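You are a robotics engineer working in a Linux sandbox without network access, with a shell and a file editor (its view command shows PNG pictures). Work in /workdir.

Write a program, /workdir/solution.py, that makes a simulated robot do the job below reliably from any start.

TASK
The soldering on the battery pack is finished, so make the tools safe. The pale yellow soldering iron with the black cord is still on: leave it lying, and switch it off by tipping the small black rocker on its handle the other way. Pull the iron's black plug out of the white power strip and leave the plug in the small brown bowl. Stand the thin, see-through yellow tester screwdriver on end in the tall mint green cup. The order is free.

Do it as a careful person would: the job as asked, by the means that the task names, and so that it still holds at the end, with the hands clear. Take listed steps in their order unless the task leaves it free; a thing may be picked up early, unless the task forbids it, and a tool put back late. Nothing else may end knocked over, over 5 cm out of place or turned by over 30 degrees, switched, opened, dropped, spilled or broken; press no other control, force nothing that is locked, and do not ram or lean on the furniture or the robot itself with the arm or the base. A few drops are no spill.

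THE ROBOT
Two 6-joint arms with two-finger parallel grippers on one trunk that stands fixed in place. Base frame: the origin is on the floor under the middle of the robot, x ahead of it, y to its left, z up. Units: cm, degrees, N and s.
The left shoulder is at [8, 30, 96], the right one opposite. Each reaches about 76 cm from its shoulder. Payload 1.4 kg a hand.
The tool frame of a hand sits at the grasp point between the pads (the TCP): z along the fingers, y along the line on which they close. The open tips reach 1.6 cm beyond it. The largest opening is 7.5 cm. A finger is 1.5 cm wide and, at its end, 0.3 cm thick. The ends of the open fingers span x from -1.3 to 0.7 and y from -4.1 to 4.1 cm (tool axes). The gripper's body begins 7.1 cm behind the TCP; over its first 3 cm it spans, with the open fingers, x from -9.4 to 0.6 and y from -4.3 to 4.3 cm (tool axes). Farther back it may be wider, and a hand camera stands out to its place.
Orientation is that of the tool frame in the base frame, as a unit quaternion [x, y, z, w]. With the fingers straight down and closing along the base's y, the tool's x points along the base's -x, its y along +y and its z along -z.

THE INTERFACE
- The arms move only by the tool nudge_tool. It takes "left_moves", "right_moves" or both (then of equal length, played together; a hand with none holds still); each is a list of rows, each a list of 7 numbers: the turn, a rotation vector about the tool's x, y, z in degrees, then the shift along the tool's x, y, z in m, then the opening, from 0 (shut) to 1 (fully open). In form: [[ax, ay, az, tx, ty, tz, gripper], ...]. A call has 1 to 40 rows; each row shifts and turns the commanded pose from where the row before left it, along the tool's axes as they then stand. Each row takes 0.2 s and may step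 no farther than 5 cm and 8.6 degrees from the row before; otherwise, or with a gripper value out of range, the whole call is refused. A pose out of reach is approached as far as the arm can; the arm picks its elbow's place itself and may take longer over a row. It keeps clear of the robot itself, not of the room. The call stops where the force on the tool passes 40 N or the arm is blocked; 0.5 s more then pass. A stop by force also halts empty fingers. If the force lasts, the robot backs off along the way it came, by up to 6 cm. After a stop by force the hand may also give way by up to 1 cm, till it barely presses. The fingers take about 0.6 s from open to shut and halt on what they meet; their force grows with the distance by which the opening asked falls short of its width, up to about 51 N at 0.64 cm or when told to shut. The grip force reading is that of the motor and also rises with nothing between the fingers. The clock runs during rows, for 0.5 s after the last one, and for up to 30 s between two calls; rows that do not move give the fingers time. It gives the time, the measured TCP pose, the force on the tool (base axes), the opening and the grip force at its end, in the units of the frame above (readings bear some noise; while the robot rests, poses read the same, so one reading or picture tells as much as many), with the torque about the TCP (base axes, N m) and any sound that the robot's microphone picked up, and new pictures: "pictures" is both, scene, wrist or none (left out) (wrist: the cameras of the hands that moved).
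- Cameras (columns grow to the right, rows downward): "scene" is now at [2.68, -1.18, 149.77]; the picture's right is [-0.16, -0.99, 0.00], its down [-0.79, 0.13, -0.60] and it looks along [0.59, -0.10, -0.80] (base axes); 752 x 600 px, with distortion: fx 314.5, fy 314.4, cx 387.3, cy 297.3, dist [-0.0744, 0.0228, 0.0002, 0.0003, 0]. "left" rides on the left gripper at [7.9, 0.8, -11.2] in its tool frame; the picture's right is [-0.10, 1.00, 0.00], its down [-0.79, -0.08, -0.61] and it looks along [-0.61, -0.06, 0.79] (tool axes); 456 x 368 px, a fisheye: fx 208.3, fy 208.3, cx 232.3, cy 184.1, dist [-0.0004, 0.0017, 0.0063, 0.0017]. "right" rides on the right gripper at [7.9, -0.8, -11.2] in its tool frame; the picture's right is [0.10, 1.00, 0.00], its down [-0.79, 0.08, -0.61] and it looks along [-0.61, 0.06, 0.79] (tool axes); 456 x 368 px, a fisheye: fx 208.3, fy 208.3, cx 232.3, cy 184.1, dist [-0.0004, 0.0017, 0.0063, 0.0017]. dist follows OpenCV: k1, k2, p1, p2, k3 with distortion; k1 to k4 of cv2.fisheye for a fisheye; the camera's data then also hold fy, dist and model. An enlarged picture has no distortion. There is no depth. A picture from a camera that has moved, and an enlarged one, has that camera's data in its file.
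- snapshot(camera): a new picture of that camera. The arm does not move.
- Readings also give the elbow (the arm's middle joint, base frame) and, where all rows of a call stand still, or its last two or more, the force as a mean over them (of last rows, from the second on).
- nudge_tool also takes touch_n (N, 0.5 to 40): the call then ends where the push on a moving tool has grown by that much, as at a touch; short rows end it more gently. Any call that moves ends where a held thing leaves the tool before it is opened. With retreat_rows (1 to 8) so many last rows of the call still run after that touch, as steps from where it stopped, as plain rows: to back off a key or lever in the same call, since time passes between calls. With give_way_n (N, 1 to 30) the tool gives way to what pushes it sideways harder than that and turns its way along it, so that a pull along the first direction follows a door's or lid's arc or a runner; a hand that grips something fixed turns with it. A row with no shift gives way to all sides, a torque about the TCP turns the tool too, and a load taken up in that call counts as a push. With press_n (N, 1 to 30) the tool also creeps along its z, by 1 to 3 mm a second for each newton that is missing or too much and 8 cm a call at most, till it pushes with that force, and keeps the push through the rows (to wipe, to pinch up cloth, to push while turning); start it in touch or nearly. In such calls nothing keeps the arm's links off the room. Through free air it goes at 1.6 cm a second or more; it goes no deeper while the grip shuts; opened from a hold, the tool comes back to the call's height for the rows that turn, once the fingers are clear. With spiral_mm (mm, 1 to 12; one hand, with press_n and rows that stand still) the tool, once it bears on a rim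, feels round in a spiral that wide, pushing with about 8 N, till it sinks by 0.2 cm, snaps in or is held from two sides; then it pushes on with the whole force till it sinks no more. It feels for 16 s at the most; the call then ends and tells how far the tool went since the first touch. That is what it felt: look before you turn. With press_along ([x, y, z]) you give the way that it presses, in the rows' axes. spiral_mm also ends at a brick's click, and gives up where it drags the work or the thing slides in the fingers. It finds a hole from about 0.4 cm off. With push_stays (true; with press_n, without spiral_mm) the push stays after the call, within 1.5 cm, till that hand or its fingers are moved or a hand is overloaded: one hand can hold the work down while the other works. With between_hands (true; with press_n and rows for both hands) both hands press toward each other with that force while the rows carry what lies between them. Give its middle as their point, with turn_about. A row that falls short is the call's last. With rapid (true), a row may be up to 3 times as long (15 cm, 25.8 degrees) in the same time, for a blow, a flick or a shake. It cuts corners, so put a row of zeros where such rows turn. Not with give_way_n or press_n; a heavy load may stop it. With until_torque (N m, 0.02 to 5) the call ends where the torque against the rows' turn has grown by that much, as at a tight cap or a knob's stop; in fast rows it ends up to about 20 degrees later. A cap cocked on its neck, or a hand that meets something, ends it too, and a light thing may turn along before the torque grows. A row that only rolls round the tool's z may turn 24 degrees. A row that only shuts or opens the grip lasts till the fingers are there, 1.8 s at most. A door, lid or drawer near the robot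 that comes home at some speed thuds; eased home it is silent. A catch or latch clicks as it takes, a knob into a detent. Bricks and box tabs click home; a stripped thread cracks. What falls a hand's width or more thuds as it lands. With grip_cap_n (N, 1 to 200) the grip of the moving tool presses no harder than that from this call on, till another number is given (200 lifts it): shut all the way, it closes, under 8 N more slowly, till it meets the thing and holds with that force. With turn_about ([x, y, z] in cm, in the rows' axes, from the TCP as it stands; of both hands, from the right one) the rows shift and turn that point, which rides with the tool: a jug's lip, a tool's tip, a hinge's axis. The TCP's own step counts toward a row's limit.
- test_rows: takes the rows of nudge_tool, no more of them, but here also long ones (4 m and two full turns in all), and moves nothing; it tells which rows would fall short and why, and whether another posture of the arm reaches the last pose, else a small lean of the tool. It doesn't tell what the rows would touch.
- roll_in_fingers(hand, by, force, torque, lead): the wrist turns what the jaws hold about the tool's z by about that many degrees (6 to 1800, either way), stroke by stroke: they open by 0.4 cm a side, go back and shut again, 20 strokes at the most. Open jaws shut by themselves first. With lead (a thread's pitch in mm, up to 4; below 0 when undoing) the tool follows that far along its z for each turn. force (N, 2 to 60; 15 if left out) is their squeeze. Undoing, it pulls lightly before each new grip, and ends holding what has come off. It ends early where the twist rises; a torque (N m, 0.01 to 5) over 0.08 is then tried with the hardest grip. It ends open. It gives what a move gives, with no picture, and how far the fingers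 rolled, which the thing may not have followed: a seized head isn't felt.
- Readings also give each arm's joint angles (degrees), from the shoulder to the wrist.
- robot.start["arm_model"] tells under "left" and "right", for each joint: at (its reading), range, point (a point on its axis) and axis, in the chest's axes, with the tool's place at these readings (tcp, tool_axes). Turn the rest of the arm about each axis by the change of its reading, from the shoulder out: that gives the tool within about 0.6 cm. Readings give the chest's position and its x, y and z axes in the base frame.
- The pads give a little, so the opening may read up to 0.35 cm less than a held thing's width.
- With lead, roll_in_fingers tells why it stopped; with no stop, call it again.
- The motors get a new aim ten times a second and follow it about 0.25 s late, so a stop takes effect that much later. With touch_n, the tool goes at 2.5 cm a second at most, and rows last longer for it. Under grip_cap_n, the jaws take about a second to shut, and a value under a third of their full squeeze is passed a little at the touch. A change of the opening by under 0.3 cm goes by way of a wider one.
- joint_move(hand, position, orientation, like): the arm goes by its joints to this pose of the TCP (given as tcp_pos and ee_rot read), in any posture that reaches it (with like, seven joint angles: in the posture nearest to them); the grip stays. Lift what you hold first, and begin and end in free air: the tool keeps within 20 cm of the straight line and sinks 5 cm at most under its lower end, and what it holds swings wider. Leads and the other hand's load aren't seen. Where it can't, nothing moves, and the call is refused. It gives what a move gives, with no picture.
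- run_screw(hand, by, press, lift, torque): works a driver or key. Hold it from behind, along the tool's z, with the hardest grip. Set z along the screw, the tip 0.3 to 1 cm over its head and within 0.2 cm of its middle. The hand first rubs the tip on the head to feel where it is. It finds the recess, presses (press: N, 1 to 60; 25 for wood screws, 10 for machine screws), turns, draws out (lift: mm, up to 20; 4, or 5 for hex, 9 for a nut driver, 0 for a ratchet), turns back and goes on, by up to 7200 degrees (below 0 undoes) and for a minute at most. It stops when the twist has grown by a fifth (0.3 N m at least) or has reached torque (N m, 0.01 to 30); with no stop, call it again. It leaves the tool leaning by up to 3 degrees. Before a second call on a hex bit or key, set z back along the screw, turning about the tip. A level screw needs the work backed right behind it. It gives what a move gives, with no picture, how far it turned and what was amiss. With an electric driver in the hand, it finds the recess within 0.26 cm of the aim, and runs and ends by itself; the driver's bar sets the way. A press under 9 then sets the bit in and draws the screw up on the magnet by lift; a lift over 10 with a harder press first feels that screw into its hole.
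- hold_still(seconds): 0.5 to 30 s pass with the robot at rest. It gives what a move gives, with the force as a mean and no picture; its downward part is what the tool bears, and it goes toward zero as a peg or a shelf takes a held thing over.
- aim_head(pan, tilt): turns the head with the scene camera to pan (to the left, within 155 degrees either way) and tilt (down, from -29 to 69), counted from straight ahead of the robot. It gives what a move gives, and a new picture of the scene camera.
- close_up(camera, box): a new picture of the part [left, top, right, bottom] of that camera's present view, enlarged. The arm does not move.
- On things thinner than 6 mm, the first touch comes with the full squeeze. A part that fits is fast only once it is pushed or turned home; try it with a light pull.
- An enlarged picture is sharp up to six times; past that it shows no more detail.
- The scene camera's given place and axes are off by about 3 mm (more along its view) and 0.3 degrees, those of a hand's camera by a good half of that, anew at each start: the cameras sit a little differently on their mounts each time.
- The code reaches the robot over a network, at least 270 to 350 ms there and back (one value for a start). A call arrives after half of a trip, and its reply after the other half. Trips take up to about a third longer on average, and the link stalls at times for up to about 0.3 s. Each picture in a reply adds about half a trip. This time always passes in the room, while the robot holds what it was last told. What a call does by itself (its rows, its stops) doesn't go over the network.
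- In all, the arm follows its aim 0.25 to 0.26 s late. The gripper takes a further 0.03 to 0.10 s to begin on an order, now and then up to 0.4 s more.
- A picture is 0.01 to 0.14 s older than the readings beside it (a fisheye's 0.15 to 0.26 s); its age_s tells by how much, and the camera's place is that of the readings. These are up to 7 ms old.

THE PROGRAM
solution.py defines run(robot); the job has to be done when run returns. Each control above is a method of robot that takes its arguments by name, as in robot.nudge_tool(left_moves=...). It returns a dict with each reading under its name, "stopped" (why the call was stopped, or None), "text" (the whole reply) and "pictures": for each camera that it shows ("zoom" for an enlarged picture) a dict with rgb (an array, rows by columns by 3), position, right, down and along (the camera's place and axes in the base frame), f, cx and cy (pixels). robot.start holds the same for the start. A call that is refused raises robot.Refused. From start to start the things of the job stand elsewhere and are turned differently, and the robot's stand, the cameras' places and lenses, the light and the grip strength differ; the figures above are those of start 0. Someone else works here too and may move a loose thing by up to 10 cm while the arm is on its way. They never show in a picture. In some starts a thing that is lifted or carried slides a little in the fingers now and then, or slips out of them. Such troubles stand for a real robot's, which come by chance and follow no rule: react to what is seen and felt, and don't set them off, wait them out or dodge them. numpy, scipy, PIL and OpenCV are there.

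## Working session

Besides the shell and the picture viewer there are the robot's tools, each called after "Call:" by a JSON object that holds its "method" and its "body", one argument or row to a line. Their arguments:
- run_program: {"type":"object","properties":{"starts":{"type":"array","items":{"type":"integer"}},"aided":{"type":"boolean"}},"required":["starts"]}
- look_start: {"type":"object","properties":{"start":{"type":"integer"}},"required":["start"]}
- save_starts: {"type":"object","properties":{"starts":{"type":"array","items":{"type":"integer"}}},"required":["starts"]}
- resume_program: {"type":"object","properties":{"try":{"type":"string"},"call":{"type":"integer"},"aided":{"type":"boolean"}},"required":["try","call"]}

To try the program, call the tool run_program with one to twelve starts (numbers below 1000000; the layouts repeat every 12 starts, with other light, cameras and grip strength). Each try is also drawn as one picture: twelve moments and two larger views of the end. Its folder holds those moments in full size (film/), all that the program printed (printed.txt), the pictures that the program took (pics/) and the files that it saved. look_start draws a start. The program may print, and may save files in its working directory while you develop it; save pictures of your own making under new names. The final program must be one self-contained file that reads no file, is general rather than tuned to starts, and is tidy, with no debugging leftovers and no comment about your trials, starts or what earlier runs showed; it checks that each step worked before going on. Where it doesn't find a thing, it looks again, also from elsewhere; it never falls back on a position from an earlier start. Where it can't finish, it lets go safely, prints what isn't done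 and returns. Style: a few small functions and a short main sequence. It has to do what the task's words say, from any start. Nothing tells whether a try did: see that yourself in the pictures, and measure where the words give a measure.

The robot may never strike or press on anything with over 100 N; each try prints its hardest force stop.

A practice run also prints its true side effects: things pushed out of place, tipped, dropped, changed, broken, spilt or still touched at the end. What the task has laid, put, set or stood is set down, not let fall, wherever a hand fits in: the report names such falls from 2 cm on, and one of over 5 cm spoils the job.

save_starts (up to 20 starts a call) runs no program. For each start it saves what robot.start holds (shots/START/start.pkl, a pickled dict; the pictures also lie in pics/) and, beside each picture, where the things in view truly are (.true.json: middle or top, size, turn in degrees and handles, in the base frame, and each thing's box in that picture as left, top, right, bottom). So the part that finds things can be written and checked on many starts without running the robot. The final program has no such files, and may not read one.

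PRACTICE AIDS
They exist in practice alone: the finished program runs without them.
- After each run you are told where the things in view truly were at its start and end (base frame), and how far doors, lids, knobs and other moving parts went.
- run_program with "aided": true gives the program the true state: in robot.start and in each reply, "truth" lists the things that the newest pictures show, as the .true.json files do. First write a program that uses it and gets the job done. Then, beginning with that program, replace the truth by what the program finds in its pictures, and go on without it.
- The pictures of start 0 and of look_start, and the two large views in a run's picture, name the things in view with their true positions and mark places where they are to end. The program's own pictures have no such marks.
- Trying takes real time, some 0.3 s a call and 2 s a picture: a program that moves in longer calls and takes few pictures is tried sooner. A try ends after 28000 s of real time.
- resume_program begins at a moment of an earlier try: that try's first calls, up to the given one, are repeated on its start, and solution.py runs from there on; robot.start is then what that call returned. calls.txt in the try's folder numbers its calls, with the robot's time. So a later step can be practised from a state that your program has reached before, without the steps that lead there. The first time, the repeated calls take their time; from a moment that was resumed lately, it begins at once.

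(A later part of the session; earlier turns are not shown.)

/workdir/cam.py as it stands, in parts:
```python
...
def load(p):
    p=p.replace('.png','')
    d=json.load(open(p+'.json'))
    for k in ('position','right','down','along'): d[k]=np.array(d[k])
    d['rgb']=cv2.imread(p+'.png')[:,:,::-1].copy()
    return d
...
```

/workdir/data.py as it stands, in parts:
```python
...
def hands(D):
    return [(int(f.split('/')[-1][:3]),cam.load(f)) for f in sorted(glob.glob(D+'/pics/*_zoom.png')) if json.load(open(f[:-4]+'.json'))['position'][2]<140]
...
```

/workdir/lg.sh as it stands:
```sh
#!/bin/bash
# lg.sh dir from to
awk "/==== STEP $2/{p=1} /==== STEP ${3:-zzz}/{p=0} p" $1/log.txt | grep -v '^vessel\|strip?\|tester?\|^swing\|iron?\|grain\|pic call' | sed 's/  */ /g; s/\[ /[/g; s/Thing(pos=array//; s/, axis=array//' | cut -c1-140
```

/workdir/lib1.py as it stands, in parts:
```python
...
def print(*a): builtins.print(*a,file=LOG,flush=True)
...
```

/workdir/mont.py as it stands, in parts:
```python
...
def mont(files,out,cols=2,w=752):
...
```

View /workdir/pics/a.png

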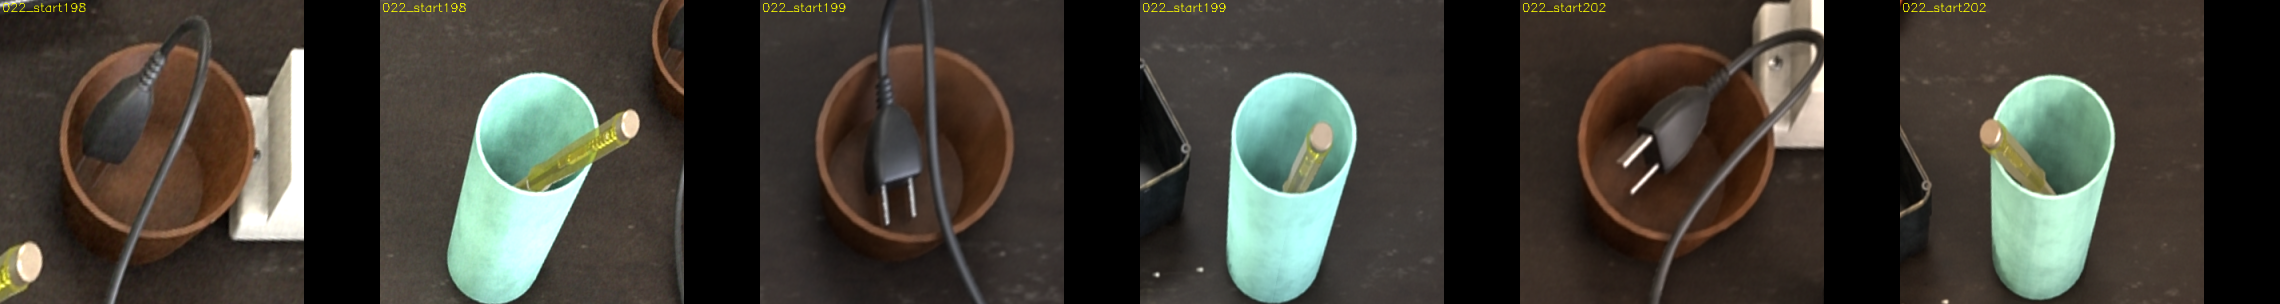

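View /workdir/pics/b.png

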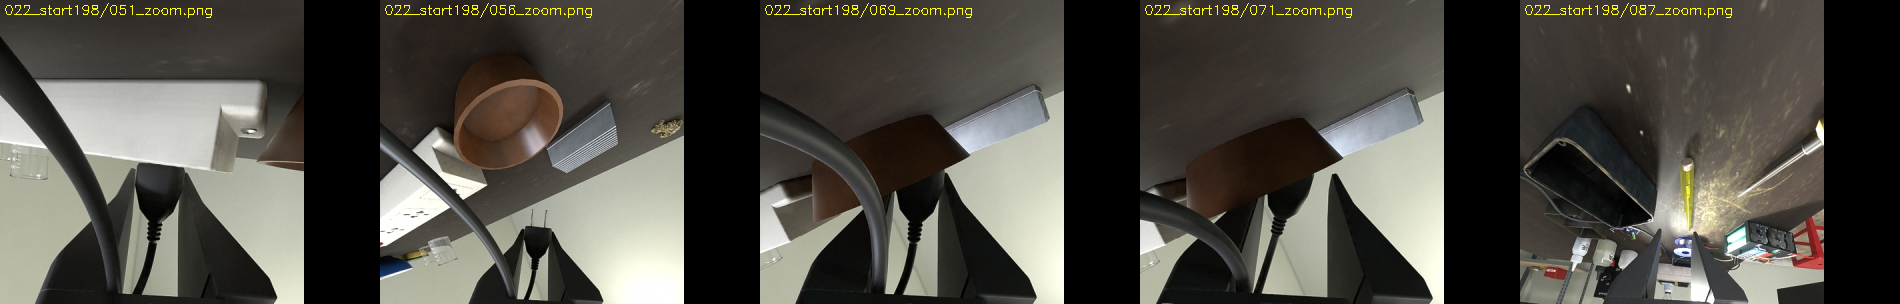

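```bash
cd /workdir && ./lg.sh runs/022_start193 "unplug 0" "unplug 1" | sed -n '9,18p'; ./lg.sh runs/022_start193 "unplug 1" "stow_tester 0" | sed -n '9,18p'; ./lg.sh runs/022_start200 "unplug 0" "unplug 1" | sed -n '9,19p'; cat > w2.py <<'E'
# hand close-ups taken right after shutting on the plug
import sys,glob,re,json,mont
out=[]
for D in sys.argv[1:]:
    H=[f for f in sorted(glob.glob(D+'/pics/*_zoom.png')) if json.load(open(f[:-4]+'.json'))['position'][2]<140]
    J=[(f,json.load(open(f[:-4]+'.json'))) for f in H]; f0=min(j['f'] for f,j in J)
    out+=[f for f,j in J if 1.1<j['f']/f0<1.6 and j['position'][1]<-34 and j['position'][2]>80.5][:2]
mont.mont(out,'pics/a.png',5,420); print(out)
E
python3 w2.py runs/022_start193 runs/022_start200 runs/022_start194 runs/022_start192 runs/018_start176 runs/015_start145 runs/015_start152
```

```text
best right [64.81 -40.61 79.82] 0.0 36.0 [-10.45 60.6 45.63 37.27 -4.3 -11.37] 2.0 0.2
 mv 81.1 r 5 [65.03 -40.5 85.15] F [-3.4 0.2 1.5] w 5.02 
look right True [-0.27 -0.18 -0.13 3.47 0.36 -1.22] tcp [65.37 -40.42 85.32]
best right [64.81 -40.61 79.82] 0.0 36.0 [-10.31 60.61 45.62 37.5 -4.05 -11.33] 2.0 0.2
 mv 84.3 r 5 [64.96 -40.69 82.63] F [1. -0.9 2.1] w 5.02 
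 mv 85.7 r 3 [64.87 -40.63 80.76] F [-2.6 0.4 2.3] w 5.02 
 mv 87.1 r 3 [64.81 -40.61 79.97] F [0. -1. 2.4] w 5.0 
 mv 89.1 r 5 [64.81 -40.39 79.92] F [-4.9 0.6 1.9] w 3.54 
SETBACK unplug the fingers missed it
 mv 91.5 r 5 [64.83 -40.5 79.96] F [-4.5 0.5 2.1] w 5.05 
best right [64.81 -40.61 79.82] 0.0 36.0 [-10.31 60.72 45.34 37.68 -4.09 -11.31] 2.0 0.2
 mv 124.1 r 5 [65.08 -40.73 84.92] F [-11.5 1.6 0.1] w 5.05 
look right True [-0.25 -0.11 -0.15 3.4 0.33 -1.2 ] tcp [65.39 -40.55 85.08]
best right [64.81 -40.61 79.82] 0.0 36.0 [-10.39 60.6 45.57 37.59 -4.13 -11.34] 2.0 0.2
 mv 127.0 r 4 [64.94 -40.52 82.44] F [7.1 -1.9 0.2] w 5.05 
 mv 128.4 r 3 [64.81 -40.46 80.76] F [-2.1 0.2 1.7] w 5.05 
 mv 129.8 r 3 [64.89 -40.58 79.94] F [-2.2 0. 3.4] w 5.05 
 mv 131.8 r 5 [64.96 -40.44 80.03] F [-2.9 0.6 2.6] w 2.19 
 mv 137.5 r 22 [64.6 -40.37 87.77] F [-2.6 0.8 -1.9] w 2.19 heard: pop
best right [58.02 -29.27 78.14] -15.67 5.89 [-2.42 61.47 42.52 69.72 4.58 87.82] 2.0 0.09
best right [64.6 -40.86 79.82] 0.0 36.0 [-10.96 60.46 45.55 38.37 -5.87 -10.49] 2.0 0.18
 mv 85.5 r 5 [64.94 -40.76 85.44] F [-0.4 0.1 2. ] w 4.98 
 mv 86.8 r 2 [64.59 -40.82 84.5 ] F [-7. 0.9 -0.2] w 4.98 
look right True [-0.18 -0.35 -0.14 1.46 0.03 -0.94] tcp [64.79 -40.43 84.67]
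best right [64.6 -40.86 79.82] 0.0 36.0 [-10.98 60.46 45.63 38.28 -5.81 -10.53] 2.0 0.18
 mv 89.8 r 4 [64.7 -40.86 82.59] F [1.1 0.2 1.6] w 4.98 
 mv 91.3 r 3 [64.68 -40.83 80.79] F [-1.1 -1.1 2.5] w 4.98 
 mv 92.8 r 3 [64.59 -40.84 79.95] F [1.6 -1.1 1.7] w 4.98 
 mv 94.9 r 5 [64.64 -40.81 79.92] F [-5.2 1.2 1.9] w 2.19 
 mv 99.8 r 22 [64.35 -40.87 86.3 ] F [-0.6 -0.6 0.4] w 0.0 stopped in row 18 (right hand): the held thing left the tool; the commanded pose 
SETBACK unplug it slipped out of the fingersTraceback (most recent call last):
  File "/workdir/w2.py", line 8, in <module>
    mont.mont(out,'pics/a.png',5,420); print(out)
    ~~~~~~~~~^^^^^^^^^^^^^^^^^^^^^^^^
  File "/workdir/mont.py", line 13, in mont
    cv2.imwrite(out,np.vstack([np.hstack(ims[i:i+cols]) for i in range(0,len(ims),cols)]))
                    ~~~~~~~~~^^^^^^^^^^^^^^^^^^^^^^^^^^^^^^^^^^^^^^^^^^^^^^^^^^^^^^^^^^^^
    return _nx.concatenate(arrs, 0, dtype=dtype, casting=casting)
           ~~~~~~~~~~~~~~~^^^^^^^^^^^^^^^^^^^^^^^^^^^^^^^^^^^^^^^
ValueError: need at least one array to concatenate
```

View /workdir/pics/a.png

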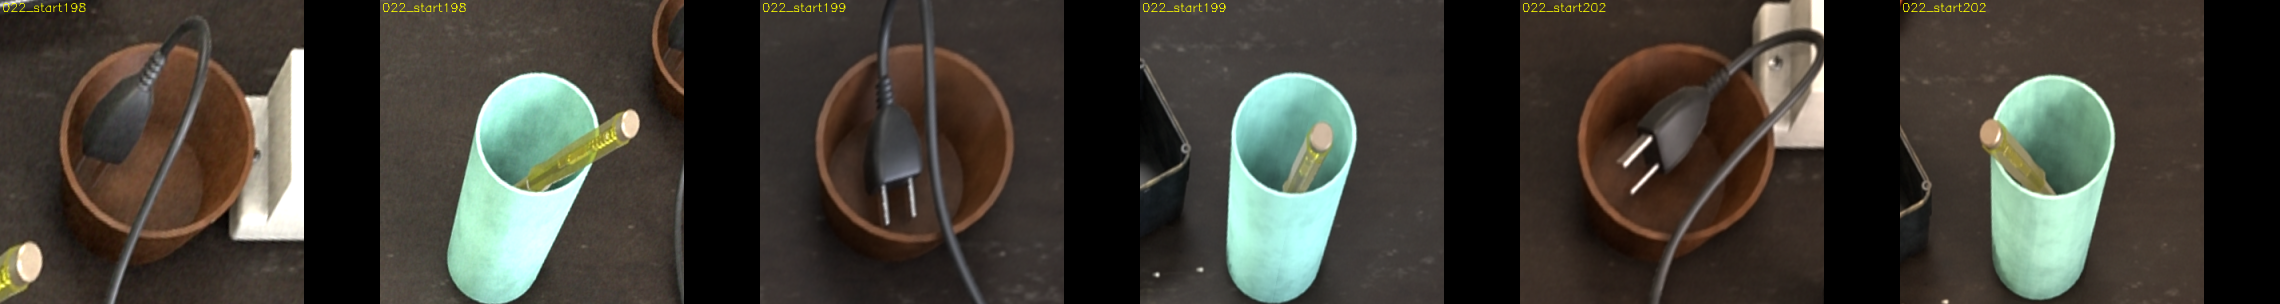

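```bash
cd /workdir && cat > w2.py <<'E'
# hand close-ups taken right after shutting on the plug
import sys,glob,re,json,mont,data
out=[]
for D in sys.argv[1:]:
    H=[(n,p) for n,p in data.hands(D)]; f0=H[0][1]['f']
    out+=[D+'/pics/%03d_zoom.png'%n for n,p in H if 1.1<p['f']/f0<1.7 and p['position'][1]<-36 and p['position'][2]>80][:2]
    print(D,[(n,round(p['f']),round(p['position'][1])) for n,p in H][:8])
mont.mont(out,'pics/a.png',4,600)
E
python3 w2.py runs/022_start193 runs/022_start200 runs/022_start194 runs/022_start192 runs/018_start169
```

```text
runs/022_start193 [(16, 218, -10), (18, 218, -9), (24, 890, -9), (41, 218, -42), (43, 218, -41), (49, 388, -41), (67, 218, -41), (69, 218, -41)]
runs/022_start200 [(16, 218, -10), (18, 218, -9), (26, 890, -9), (43, 218, -41), (46, 218, -41), (53, 388, -41), (71, 218, -24), (75, 218, -24)]
runs/022_start194 [(16, 218, -10), (18, 218, -10), (26, 890, -11), (43, 218, -40), (45, 218, -41), (51, 388, -42), (57, 218, -40), (64, 388, -41)]
runs/022_start192 [(16, 218, -10), (18, 218, -10), (26, 890, -10), (43, 218, -41), (45, 218, -41), (52, 388, -41), (56, 218, -19), (65, 388, -17)]
runs/018_start169 [(14, 218, -42), (17, 218, -41), (24, 388, -41), (41, 218, -42), (43, 218, -41), (50, 388, -41), (71, 218, -31), (74, 218, -29)]Traceback (most recent call last):
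  File "/workdir/w2.py", line 8, in <module>
    mont.mont(out,'pics/a.png',4,600)
    ~~~~~~~~~^^^^^^^^^^^^^^^^^^^^^^^^
  File "/workdir/mont.py", line 13, in mont
    cv2.imwrite(out,np.vstack([np.hstack(ims[i:i+cols]) for i in range(0,len(ims),cols)]))
                    ~~~~~~~~~^^^^^^^^^^^^^^^^^^^^^^^^^^^^^^^^^^^^^^^^^^^^^^^^^^^^^^^^^^^^
    return _nx.concatenate(arrs, 0, dtype=dtype, casting=casting)
           ~~~~~~~~~~~~~~~^^^^^^^^^^^^^^^^^^^^^^^^^^^^^^^^^^^^^^^
ValueError: need at least one array to concatenate
```

View /workdir/pics/a.png

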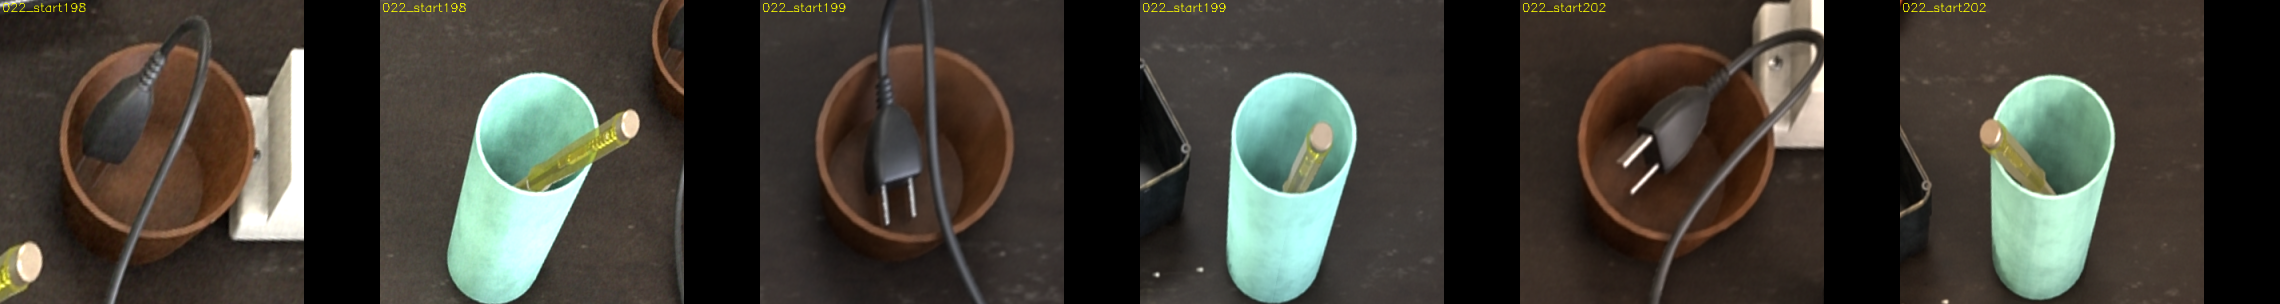

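```bash
cd /workdir && sed -i 's/<1.7 and/<2 and/; s/p\[.position.\]\[1\]<-36/p["position"][1]<-40.5/; /print(D/d' w2.py && python3 w2.py runs/022_start193 runs/022_start200 runs/022_start194 runs/022_start192 runs/018_start169 && echo ok
```

```text
ok
```

View /workdir/pics/a.png

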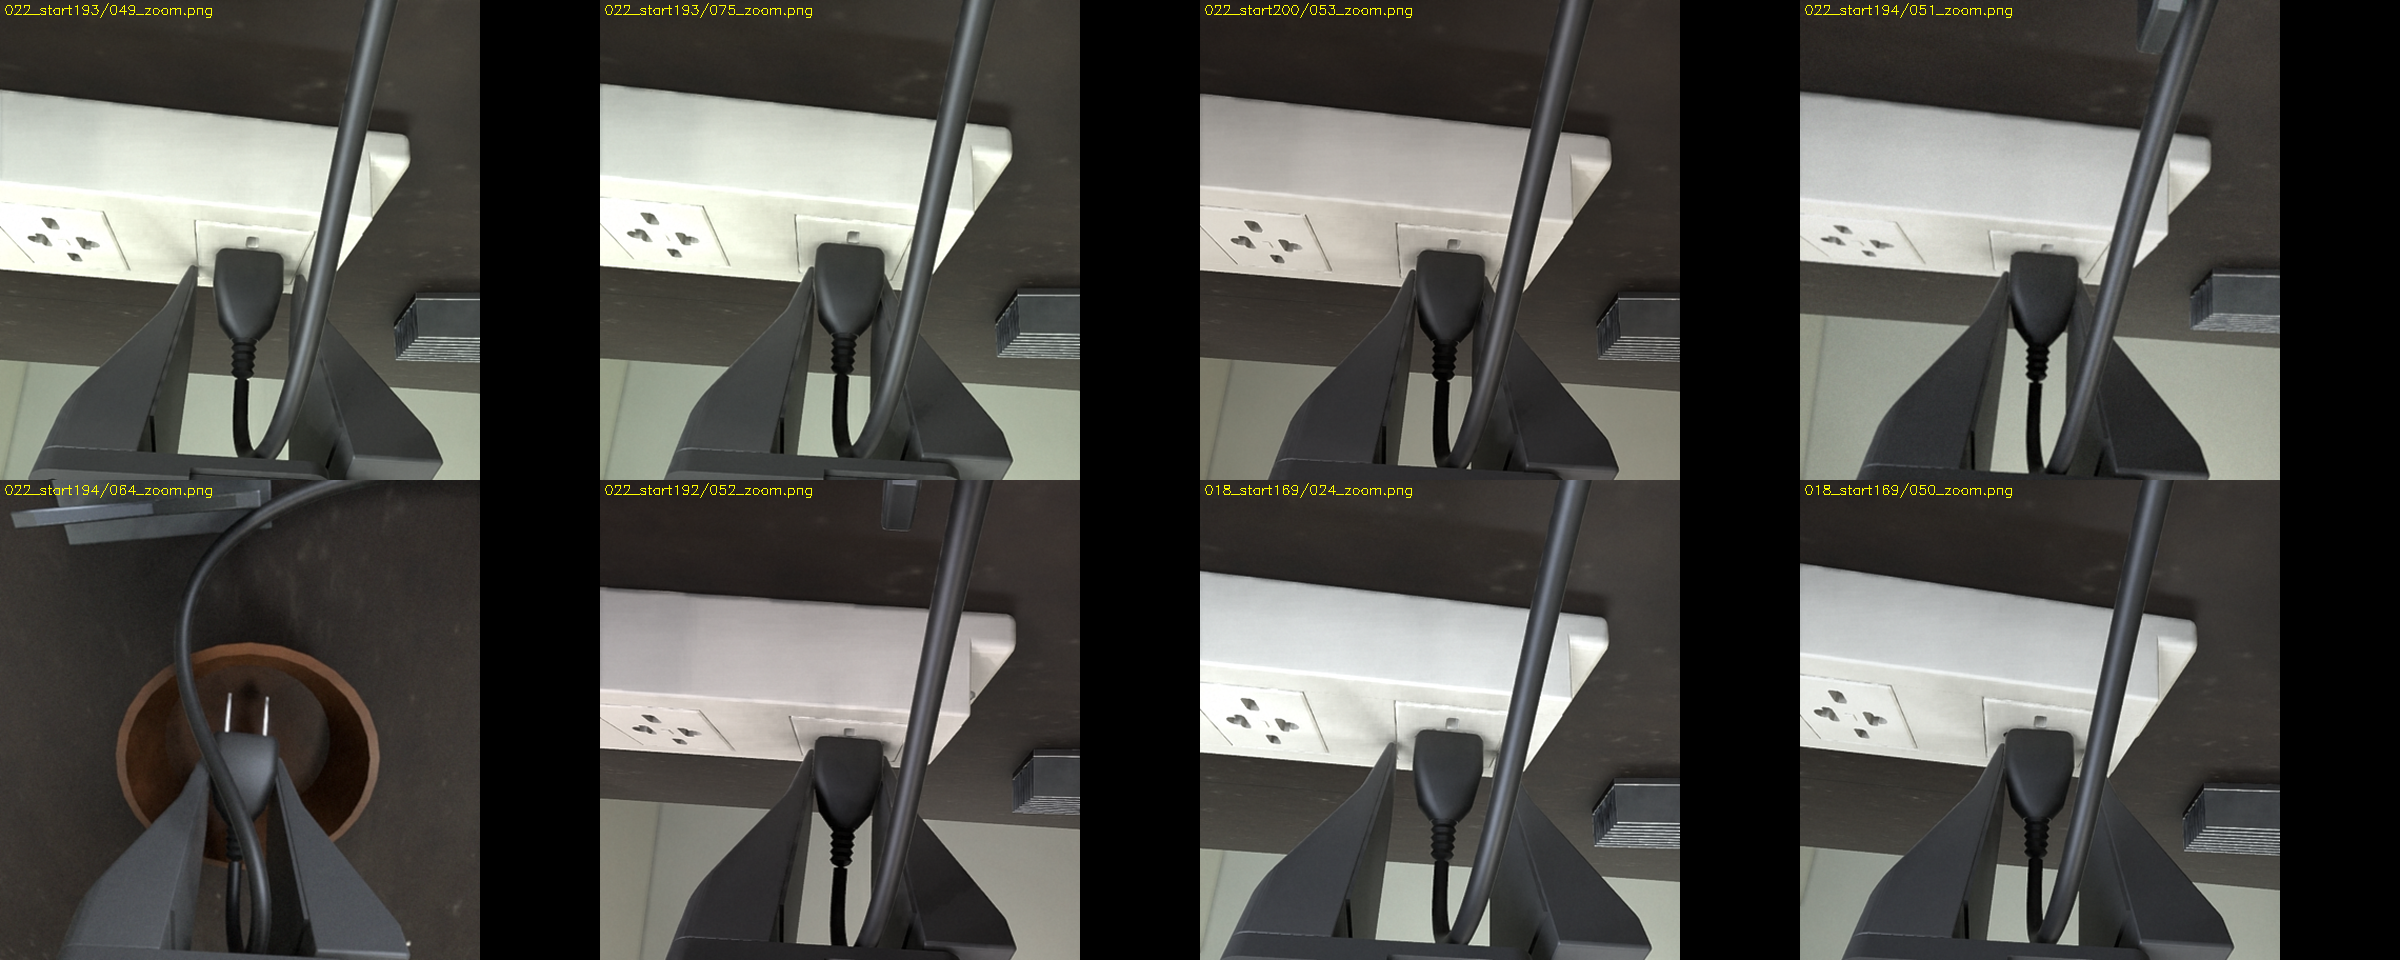

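```bash
cd /workdir && wc -l main.py && sed -n 1,330p main.py
```

```text
890 main.py
"""Make the soldering tools safe: iron off, its plug in the bowl, the tester in the cup.

Things are found by colour and shape in the head camera's pictures. The hands' readings are
corrected by matching the bench's grain between the head camera and the hand cameras.
Lengths are in cm and angles in degrees, in the base frame unless said otherwise.
"""
from collections import namedtuple
from functools import partial, reduce
from itertools import product

import cv2
import numpy as np
from scipy.optimize import least_squares, minimize
from scipy.spatial.transform import Rotation

UP = np.array([0.0, 0.0, 1.0])
BENCH = 75.0                # height of the bench top
CLUTTER = 4.7               # height of the things that lie about on it
ROCKER = BENCH + 2.45       # middle of the rocker on the lying iron
STRIP = BENCH + 3.1         # top of the power strip
FLOOR = 36.0                # how far ahead the white floor may show in front of the bench
CELL = 0.08                 # size of a pixel in the flattened views

# Colours as (hue, saturation, value) from and to, in light that gives the bench this tint.
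WOOD = np.array([1.1, 1.0, 0.92])
MINT = (135, 0.14, 0.25), (190, 0.6, 1)
BROWN = (8, 0.34, 0.12), (34, 0.9, 0.75)
YELLOW = (49, 0.5, 0.25), (72, 1, 1)
DULL_YELLOW = (48, 0.3, 0.2), (75, 1, 1)
PALE_YELLOW = (34, 0.17, 0.45), (68, 0.65, 1)
WHITE = (0, 0, 0.5), (360, 0.22, 1)

Vessel = namedtuple("Vessel", "colour foot rim height hover")
CUP = Vessel(MINT, 3.3, 3.65, 9.2, 13)
BOWL = Vessel(BROWN, 3.5, 4.5, 2.7, 8)
Thing = namedtuple("Thing", "pos axis")
Rod = namedtuple("Rod", "foot axis length")     # a held thing in the tool frame; its axis points to its foot
TESTER, PLUG = 14.8, 5.7                        # lengths
CAP, BLADE = 0.7, 2.2                           # the tester's metal ends
OVERHANG = 2.9                                  # of the tester behind the fingers

# The arm: upper arm, forearm, wrist link, and the wrist's centre in the tool frame.
UPPER, FORE, LINK, WRIST = 26.4, 25.24, 7.4, np.array([-4.4, 0, -16.65])
JOINT_LOW = np.array([-120, -88, 0, -74.2, -88, -118])
JOINT_HIGH = np.array([120, 118, 161, 101.8, 88, 118])
FOLDED = np.array([5, 75, 85, 0])
USUAL_ERROR = np.array([0.7, 0.7, 0.5, 3, 3, 3])    # of the readings: shift and turn
# Points on the hand's outside in the tool frame: the shut fingers, then body, motor and camera.
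FINGERS = np.array([[x, side * y, z] for side in (-1, 1) for x, y, z in
                    [(0.55, 0.3, 1.6), (-0.6, 0.3, 1.6), (-1.4, 0.4, 0.9), (-2.3, 0.5, 0), (-3.4, 0.7, -1.1),
                     (-4.5, 1, -2.2), (-5.6, 1.4, -3.3), (0.6, 0.6, 0), (0.6, 1.2, -2), (0.6, 2, -4)]])
BODY = np.array([*product((-9.6, -7, -4.4, -2, 0.6), (-4.5, -2.2, 0, 2.2, 4.5), (-6.6, -9.5)),
                 *product((-7.5, -4.4, -1.3), (-3, 0, 3), (-12, -16, -20)),
                 *product((1.5, 3.5, 5.5), (0,), (-11.8,)),
                 *product((6.8, 9.8), (-1.9, 0, 1.9), (-11.8,)),
                 *product((8.3,), (-1.9, 0, 1.9), (-10.3, -13.3))])


class Setback(Exception):
    """This go at a step has failed; the step is begun afresh."""


def need(value, otherwise):
    if value is None or value is False or value is np.False_:
        raise Setback(otherwise)
    return value


def turn(axes, angles):
    return Rotation.from_euler(axes, angles, degrees=True)


def heading(vector):
    return np.degrees(np.arctan2(vector[1], vector[0]))


def apart(a, b):
    return np.hypot(a[..., 0] - b[..., 0], a[..., 1] - b[..., 1])


def choices(*ranges):
    return np.array(list(product(*ranges)), float).T


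# ---------------------------------------------------------------- pictures

def project(pic, points):
    """Pixel coordinates of points; those behind the camera land far outside the picture."""
    x, y, z = np.moveaxis((points - pic["position"]) @ np.array([pic["right"], pic["down"], pic["along"]]).T, -1, 0)
    radius = np.hypot(x, y) + 1e-9
    out = np.arctan2(radius, z) if pic.get("model") == "fisheye" else radius / np.maximum(z, radius / 5)
    k = pic.get("dist", [])[:4 if pic.get("model") == "fisheye" else 2]
    scale = pic["f"] * out / radius * (1 + sum(c * out ** (2 * i + 2) for i, c in enumerate(k)))
    return np.stack([x * scale + pic["cx"], y * scale + pic["cy"]], -1)


def sheet(centre, half, axes=np.eye(3)[:2], cell=CELL):
    """A square grid of points on a plane, level unless other axes are given."""
    ticks = np.arange(-half, half, cell)
    return centre + ticks[:, None, None] * axes[0] + ticks[None, :, None] * axes[1]


def flatten(pics, grid):
    """What the pictures show at the grid's points, as RGB from 0 to 1; black where unseen."""
    image = np.zeros(grid.shape, np.float32)
    for pic in pics:
        pixels = np.stack([project(pic, row) for row in grid], dtype=np.float32)
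        seen = cv2.inRange(pixels, (1, 1), (pic["rgb"].shape[1] - 2, pic["rgb"].shape[0] - 2))
        rgb = np.clip(pic["rgb"] * np.float32(pic.get("gain", 1) / 255), 0, 1)
        cv2.copyTo(cv2.remap(rgb, pixels, None, cv2.INTER_LINEAR), seen, image)
    return image


def white_balance(pic, points):
    """Gains that take out a picture's colour cast, from points that lie mostly on the bare bench."""
    seen = flatten([pic], points[None])[0]
    wood = np.median([WOOD, *seen[seen.all(-1)]], 0)
    return WOOD * wood[1] / wood


def coloured(image, colour):
    hsv = cv2.cvtColor(cv2.GaussianBlur(image, (0, 0), 0.8), cv2.COLOR_RGB2HSV)
    return ((hsv >= colour[0]) & (hsv <= colour[1])).all(-1)


def morph(mask, operation, size):
    disc = cv2.getStructuringElement(cv2.MORPH_ELLIPSE, (int(size / CELL) | 1,) * 2)
    return cv2.morphologyEx(mask.astype(np.uint8), operation, disc) > 0


def blobs(mask, least, most):
    """Masks of the connected patches with an area in this range (cm2), largest first."""
    _, labels, stats, _ = cv2.connectedComponentsWithStats(mask.astype(np.uint8))
    areas = stats[:, cv2.CC_STAT_AREA] * CELL ** 2
    return [labels == i for i in np.argsort(-areas) if i and least < areas[i] < most]


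def hull(mask):
    outline = cv2.convexHull(cv2.findNonZero(mask.astype(np.uint8)))
    return cv2.fillConvexPoly(np.zeros(mask.shape, np.uint8), outline, 1) > 0


def extent(points):
    """Middle, long axis, length and mean width of a flat patch of grid points."""
    mean = points.mean(0)
    axis = np.linalg.svd(points - mean, full_matrices=False)[2][0]
    low, high = np.percentile((points - mean) @ axis, [0.2, 99.8])
    return mean + axis * (low + high) / 2, axis, high - low, len(points) * CELL ** 2 / (high - low)


def level(grid, height):
    return grid * [1, 1, 0] + height * UP


# ---------------------------------------------------------------- finding things

def outside(vessel, centre, points, eye):
    """How far points of a level plane lie outside the outline that a vessel has from this eye."""
    scales = (eye[2] - points.flat[2]) / (eye[2] - BENCH - np.linspace(0, vessel.height, 7))
    circles = zip(eye + scales[:, None] * (centre - eye), scales * np.linspace(vessel.foot, vessel.rim, 7))
    return reduce(np.minimum, (apart(points, middle) - radius for middle, radius in circles))


def find_vessel(vessel, pics, area):
    """The foot's middle of the cup or the bowl, by fitting its outline to a patch of its colour."""
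    def cover(xy, points):
        return np.clip(0.5 - outside(vessel, np.r_[xy, BENCH], points, pics[0]["position"]) / 0.3, 0, 1).sum()

    grid, fits = level(area, BENCH + vessel.height), []
    patches = morph(coloured(flatten(pics, grid), vessel.colour), cv2.MORPH_OPEN, 0.35)
    for blob in [blob for gap in (1, 2.6) for blob in blobs(morph(patches, cv2.MORPH_CLOSE, gap), 20, 200)]:
        points = grid[::2, ::2][hull(blob)[::2, ::2]]
        first = points.mean(0)[:2] + [[0, 0], [2, 0], [0, 2]]
        fit = minimize(lambda xy: -cover(xy, points), first[0], method="Nelder-Mead", options={"initial_simplex": first})
        whole = cover(fit.x, sheet(np.r_[fit.x, BENCH + vessel.height], 14)[::2, ::2])
        fits.append((-fit.fun / (whole + len(points) + fit.fun), *fit.x))
    dbg("vessel", vessel.height, np.round(sorted(fits)[::-1][:3], 2).tolist())  #DBG
    return np.r_[max(fits)[1:], BENCH] if fits and max(fits)[0] > 0.8 else None


def find_tester(pics, area):
    """The lying tester: its middle, and its axis from the handle to the tip."""
    grid = level(area, BENCH + 0.65)
    image = flatten(pics, grid)
    for handle in blobs(morph(coloured(image, YELLOW), cv2.MORPH_CLOSE, 0.6), 3.5, 22):
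        middle, axis, _, width = extent(grid[handle])
        in_line = (abs((grid - middle) @ np.cross(axis, UP)) < 0.8) & (apart(grid, middle) < 9)
        points = grid[in_line & morph(coloured(image, DULL_YELLOW), cv2.MORPH_OPEN, 0.2)]
        middle, axis, length, _ = extent(points)
        dbg("tester?", middle, axis, length, width)  #DBG
        if 8 < length < 14 and width < 1.6:
            axis = axis * np.sign((middle - points.mean(0)) @ axis)
            return Thing(middle + axis * (TESTER / 2 - CAP - length / 2), axis)
    return None


def find_rocker(pics, area):
    """The rocker on the iron's handle: its middle, and its axis toward the 'off' end by the cord."""
    grid, patch = level(area, ROCKER), sheet(np.zeros(3), 1.24)
    image = flatten(pics, grid)
    for blob in blobs(morph(coloured(image, PALE_YELLOW), cv2.MORPH_OPEN, 0.3), 11, 30):
        handle = hull(blob)
        middle, axis, length, width = extent(grid[handle])
        dark = handle * np.clip(2.8 - 3.3 * image.max(-1) / np.median(image[blob].max(-1)), 0, 1)
        shape = (abs(patch @ axis) < 0.95) & (abs(patch @ np.cross(axis, UP)) < 0.6)
        share = cv2.filter2D(dark, -1, shape / shape.sum())
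        rocker = grid[share >= 0.93 * share.max()].mean(0)
        dbg("iron?", middle, axis, length, width, share.max(), blob.sum() / handle.sum(), apart(rocker, middle))  #DBG
        if 8 < length < 11.5 and 1.8 < width < 3.4 and share.max() > 0.6 and 1 < apart(rocker, middle) < 3.2:
            return Thing(rocker, axis * np.sign((rocker - middle) @ axis))
    return None


def read_rocker(pics, rocker):
    """Where the rocker's O mark is and whether that end is down, from the tilt that puts I and O in line."""
    y, x = np.mgrid[-14:15, -31:32] * 0.025
    marks = (abs(np.hypot(x - 0.47, y) - 0.17) < 0.06) | (abs(x + 0.47) < 0.25) & (abs(y) < 0.06)
    marks, fits = cv2.GaussianBlur(marks.astype(np.float32), (0, 0), 2), []
    for rise in (0.21, -0.21):
        grid = sheet(rocker.pos + 0.2 * UP, 1.6, [np.cross(rocker.axis, UP), rocker.axis + rise * UP], 0.025)
        _, score, _, (j, i) = cv2.minMaxLoc(cv2.matchTemplate(flatten(pics, grid).mean(-1), marks, cv2.TM_CCOEFF_NORMED))
        fits.append((score, rise < 0, *grid[i + 14, j + 50]))
    dbg("marks", np.round(fits, 2).tolist())  #DBG
    need(max(fits)[0] > 0.5, "the rocker's marks are not to be seen")
    return np.array(max(fits)[2:]), max(fits)[1]


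def find_plug(pics, area):
    """The plug standing in the strip: its middle on the strip's top, and the axis along the strip."""
    grid = level(area, STRIP)
    image = flatten(pics, grid)
    for blob in blobs(morph(morph(coloured(image, WHITE), cv2.MORPH_OPEN, 0.7), cv2.MORPH_CLOSE, 0.8), 90, 450):
        strip = hull(blob)
        _, (a, b), angle = cv2.minAreaRect(cv2.findNonZero(strip.astype(np.uint8)))
        along = turn("z", -angle if a < b else 90 - angle).apply([1, 0, 0])
        dark = morph(strip & (image.max(-1) < 0.5 * np.median(image[blob].max(-1))), cv2.MORPH_OPEN, 1.3)
        plugs = blobs(dark, 2.5, 14)
        dbg("strip?", grid[strip].mean(0), along, a * CELL, b * CELL, blob.sum() / strip.sum(), [p.sum() * CELL ** 2 for p in plugs])  #DBG
        if 14 < max(a, b) * CELL < 36 and 6 < min(a, b) * CELL < 11 and grid[strip][:, 0].min() > FLOOR and plugs:
            points, back = grid[plugs[0]], np.cross(along, UP)
            back *= np.sign((points[0] - pics[0]["position"]) @ back)
            depth = points @ back - (points @ back).min()
            return Thing(points[depth < 0.6].mean(0) + 0.45 * back, along)
    return None


def tones(pics, grid):
    """Redness and brightness, as logarithms: the first tells black plastic from shadow on the wood."""
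    image = cv2.GaussianBlur(flatten(pics, grid), (0, 0), 2) + 0.01
    return np.log(image[..., 0] / image[..., 2]), np.log(image[..., 1])


def find_loose_plug(before, socket, pics, area):
    """The fallen plug, a black lump that was not there before; its height is yet to be measured."""
    grid = level(area, STRIP)
    (red_then, bright_then), (red, bright) = tones(before, grid), tones(pics, grid)
    new = (red < red_then - 0.06) | (bright < bright_then - 0.7) | (apart(grid, socket) < 4) & (red < 0.11) & (bright < -1.1)
    new &= (red < 0.2) & (abs(bright + 1.8) < 1.2)
    for blob in blobs(morph(morph(new, cv2.MORPH_CLOSE, 0.4), cv2.MORPH_OPEN, 1.2), 4, 22):
        middle = grid[blob].mean(0)
        dbg("loose?", middle, blob.sum() * CELL ** 2)  #DBG
        return Thing(middle, extent(grid[new & (apart(grid, middle) < 3)])[1])
    return None


def range_plug(pic, eye, point):
    """Where the hand's picture shows the plug on the head camera's line of sight to this point."""
    line = point + (eye - point) * (BENCH + np.arange(0.6, 7.5, 0.25)[:, None] - point[2]) / (eye[2] - point[2])
    patches = [tones([pic], sheet(middle, 1, [pic["down"], pic["right"]])) for middle in line]
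    black = np.array([np.mean((red < 0.11) & (abs(bright + 2.4) < 1.5)) for red, bright in patches])
    dbg("range", black.max(), np.average(line, 0, black ** 4 + 1e-9))  #DBG
    need(black.max() > 0.15, "the hand does not see the plug")
    return np.average(line, 0, black ** 4)


def plug_in_bowl(pics, bowl):
    grid = sheet(bowl + 1.7 * UP, 6)
    black = (tones(pics, grid)[0] < 0.3) & (outside(BOWL, bowl, grid, pics[0]["position"]) < -0.2)
    dbg("in bowl", [(blob.sum() * CELL ** 2, apart(grid[blob].mean(0), bowl)) for blob in blobs(morph(black, cv2.MORPH_OPEN, 1), 1, 20)])  #DBG
    return any(apart(grid[blob].mean(0), bowl) < 3.3 for blob in blobs(morph(black, cv2.MORPH_OPEN, 1), 4, 22))


def tester_in_cup(pics, cup):
    """Whether something yellow or white stands in front of the cup's green inside."""
    grid = sheet(cup + CUP.height * UP, 4)
    image = cv2.GaussianBlur(flatten(pics, grid), (0, 0), 1)
    warm = (image[..., 0] > 0.92 * image[..., 1]) & (apart(grid, cup) < CUP.rim - 0.4)
    dbg("in cup", warm.sum() * CELL ** 2)  #DBG
    return bool(blobs(warm, 1, 14))


# ---------------------------------------------------------------- the bench

def grain(image):
    """The fine texture of a flattened view, whatever its brightness."""
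    grey = np.log(image.mean(-1) + 0.03)
    return np.clip(cv2.GaussianBlur(grey, (0, 0), 1.2) - cv2.GaussianBlur(grey, (0, 0), 5), -0.08, 0.15)


def moved(pic, tcp, error):
    """A hand's picture, put right by an error of the readings: a shift, and a turn about the TCP."""
    rot = Rotation.from_rotvec(error[3:], degrees=True)
    axes = {name: rot.apply(pic[name]) for name in ("right", "down", "along")}
    return dict(pic, position=tcp + error[:3] + rot.apply(pic["position"] - tcp), **axes)


def match_grain(image, reference, usable, search):
    """Pairs of pixels at which the two flattened views show the same grain."""
    usable = usable & morph(image.any(-1) & reference.any(-1), cv2.MORPH_ERODE, 3.5)
    image, reference, pairs, far = grain(image), grain(reference), [], 20 + search
    for i, j in product(range(far, len(image) - far, 12), repeat=2):
        if usable[i, j]:
            scores = cv2.matchTemplate(reference[i - far:i + far, j - far:j + far],
                                       image[i - 20:i + 20, j - 20:j + 20], cv2.TM_CCOEFF_NORMED)
            _, score, _, (dj, di) = cv2.minMaxLoc(scores)
            if score > 0.45 and 0 < di < 2 * search and 0 < dj < 2 * search:
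                pairs.append([(i, j), (i + di - search, j + dj - search)])
    pairs = np.array(pairs)
    if len(pairs) >= 20:
        pairs = pairs[cv2.findHomography(pairs[:, 0], pairs[:, 1], cv2.RANSAC, 2)[1].ravel() > 0]
    dbg("  grain", search, len(pairs)) if search < 6 or len(pairs) < 20 else 0  #DBG
    return pairs


class Bench:
    """The bench as the head camera last saw it with the arms out of the way."""

    def __init__(self, robot):
        self.robot, self.vessels, self.tallest = robot, {}, 7.5
        self.area = sheet(BENCH * UP, 1)
```

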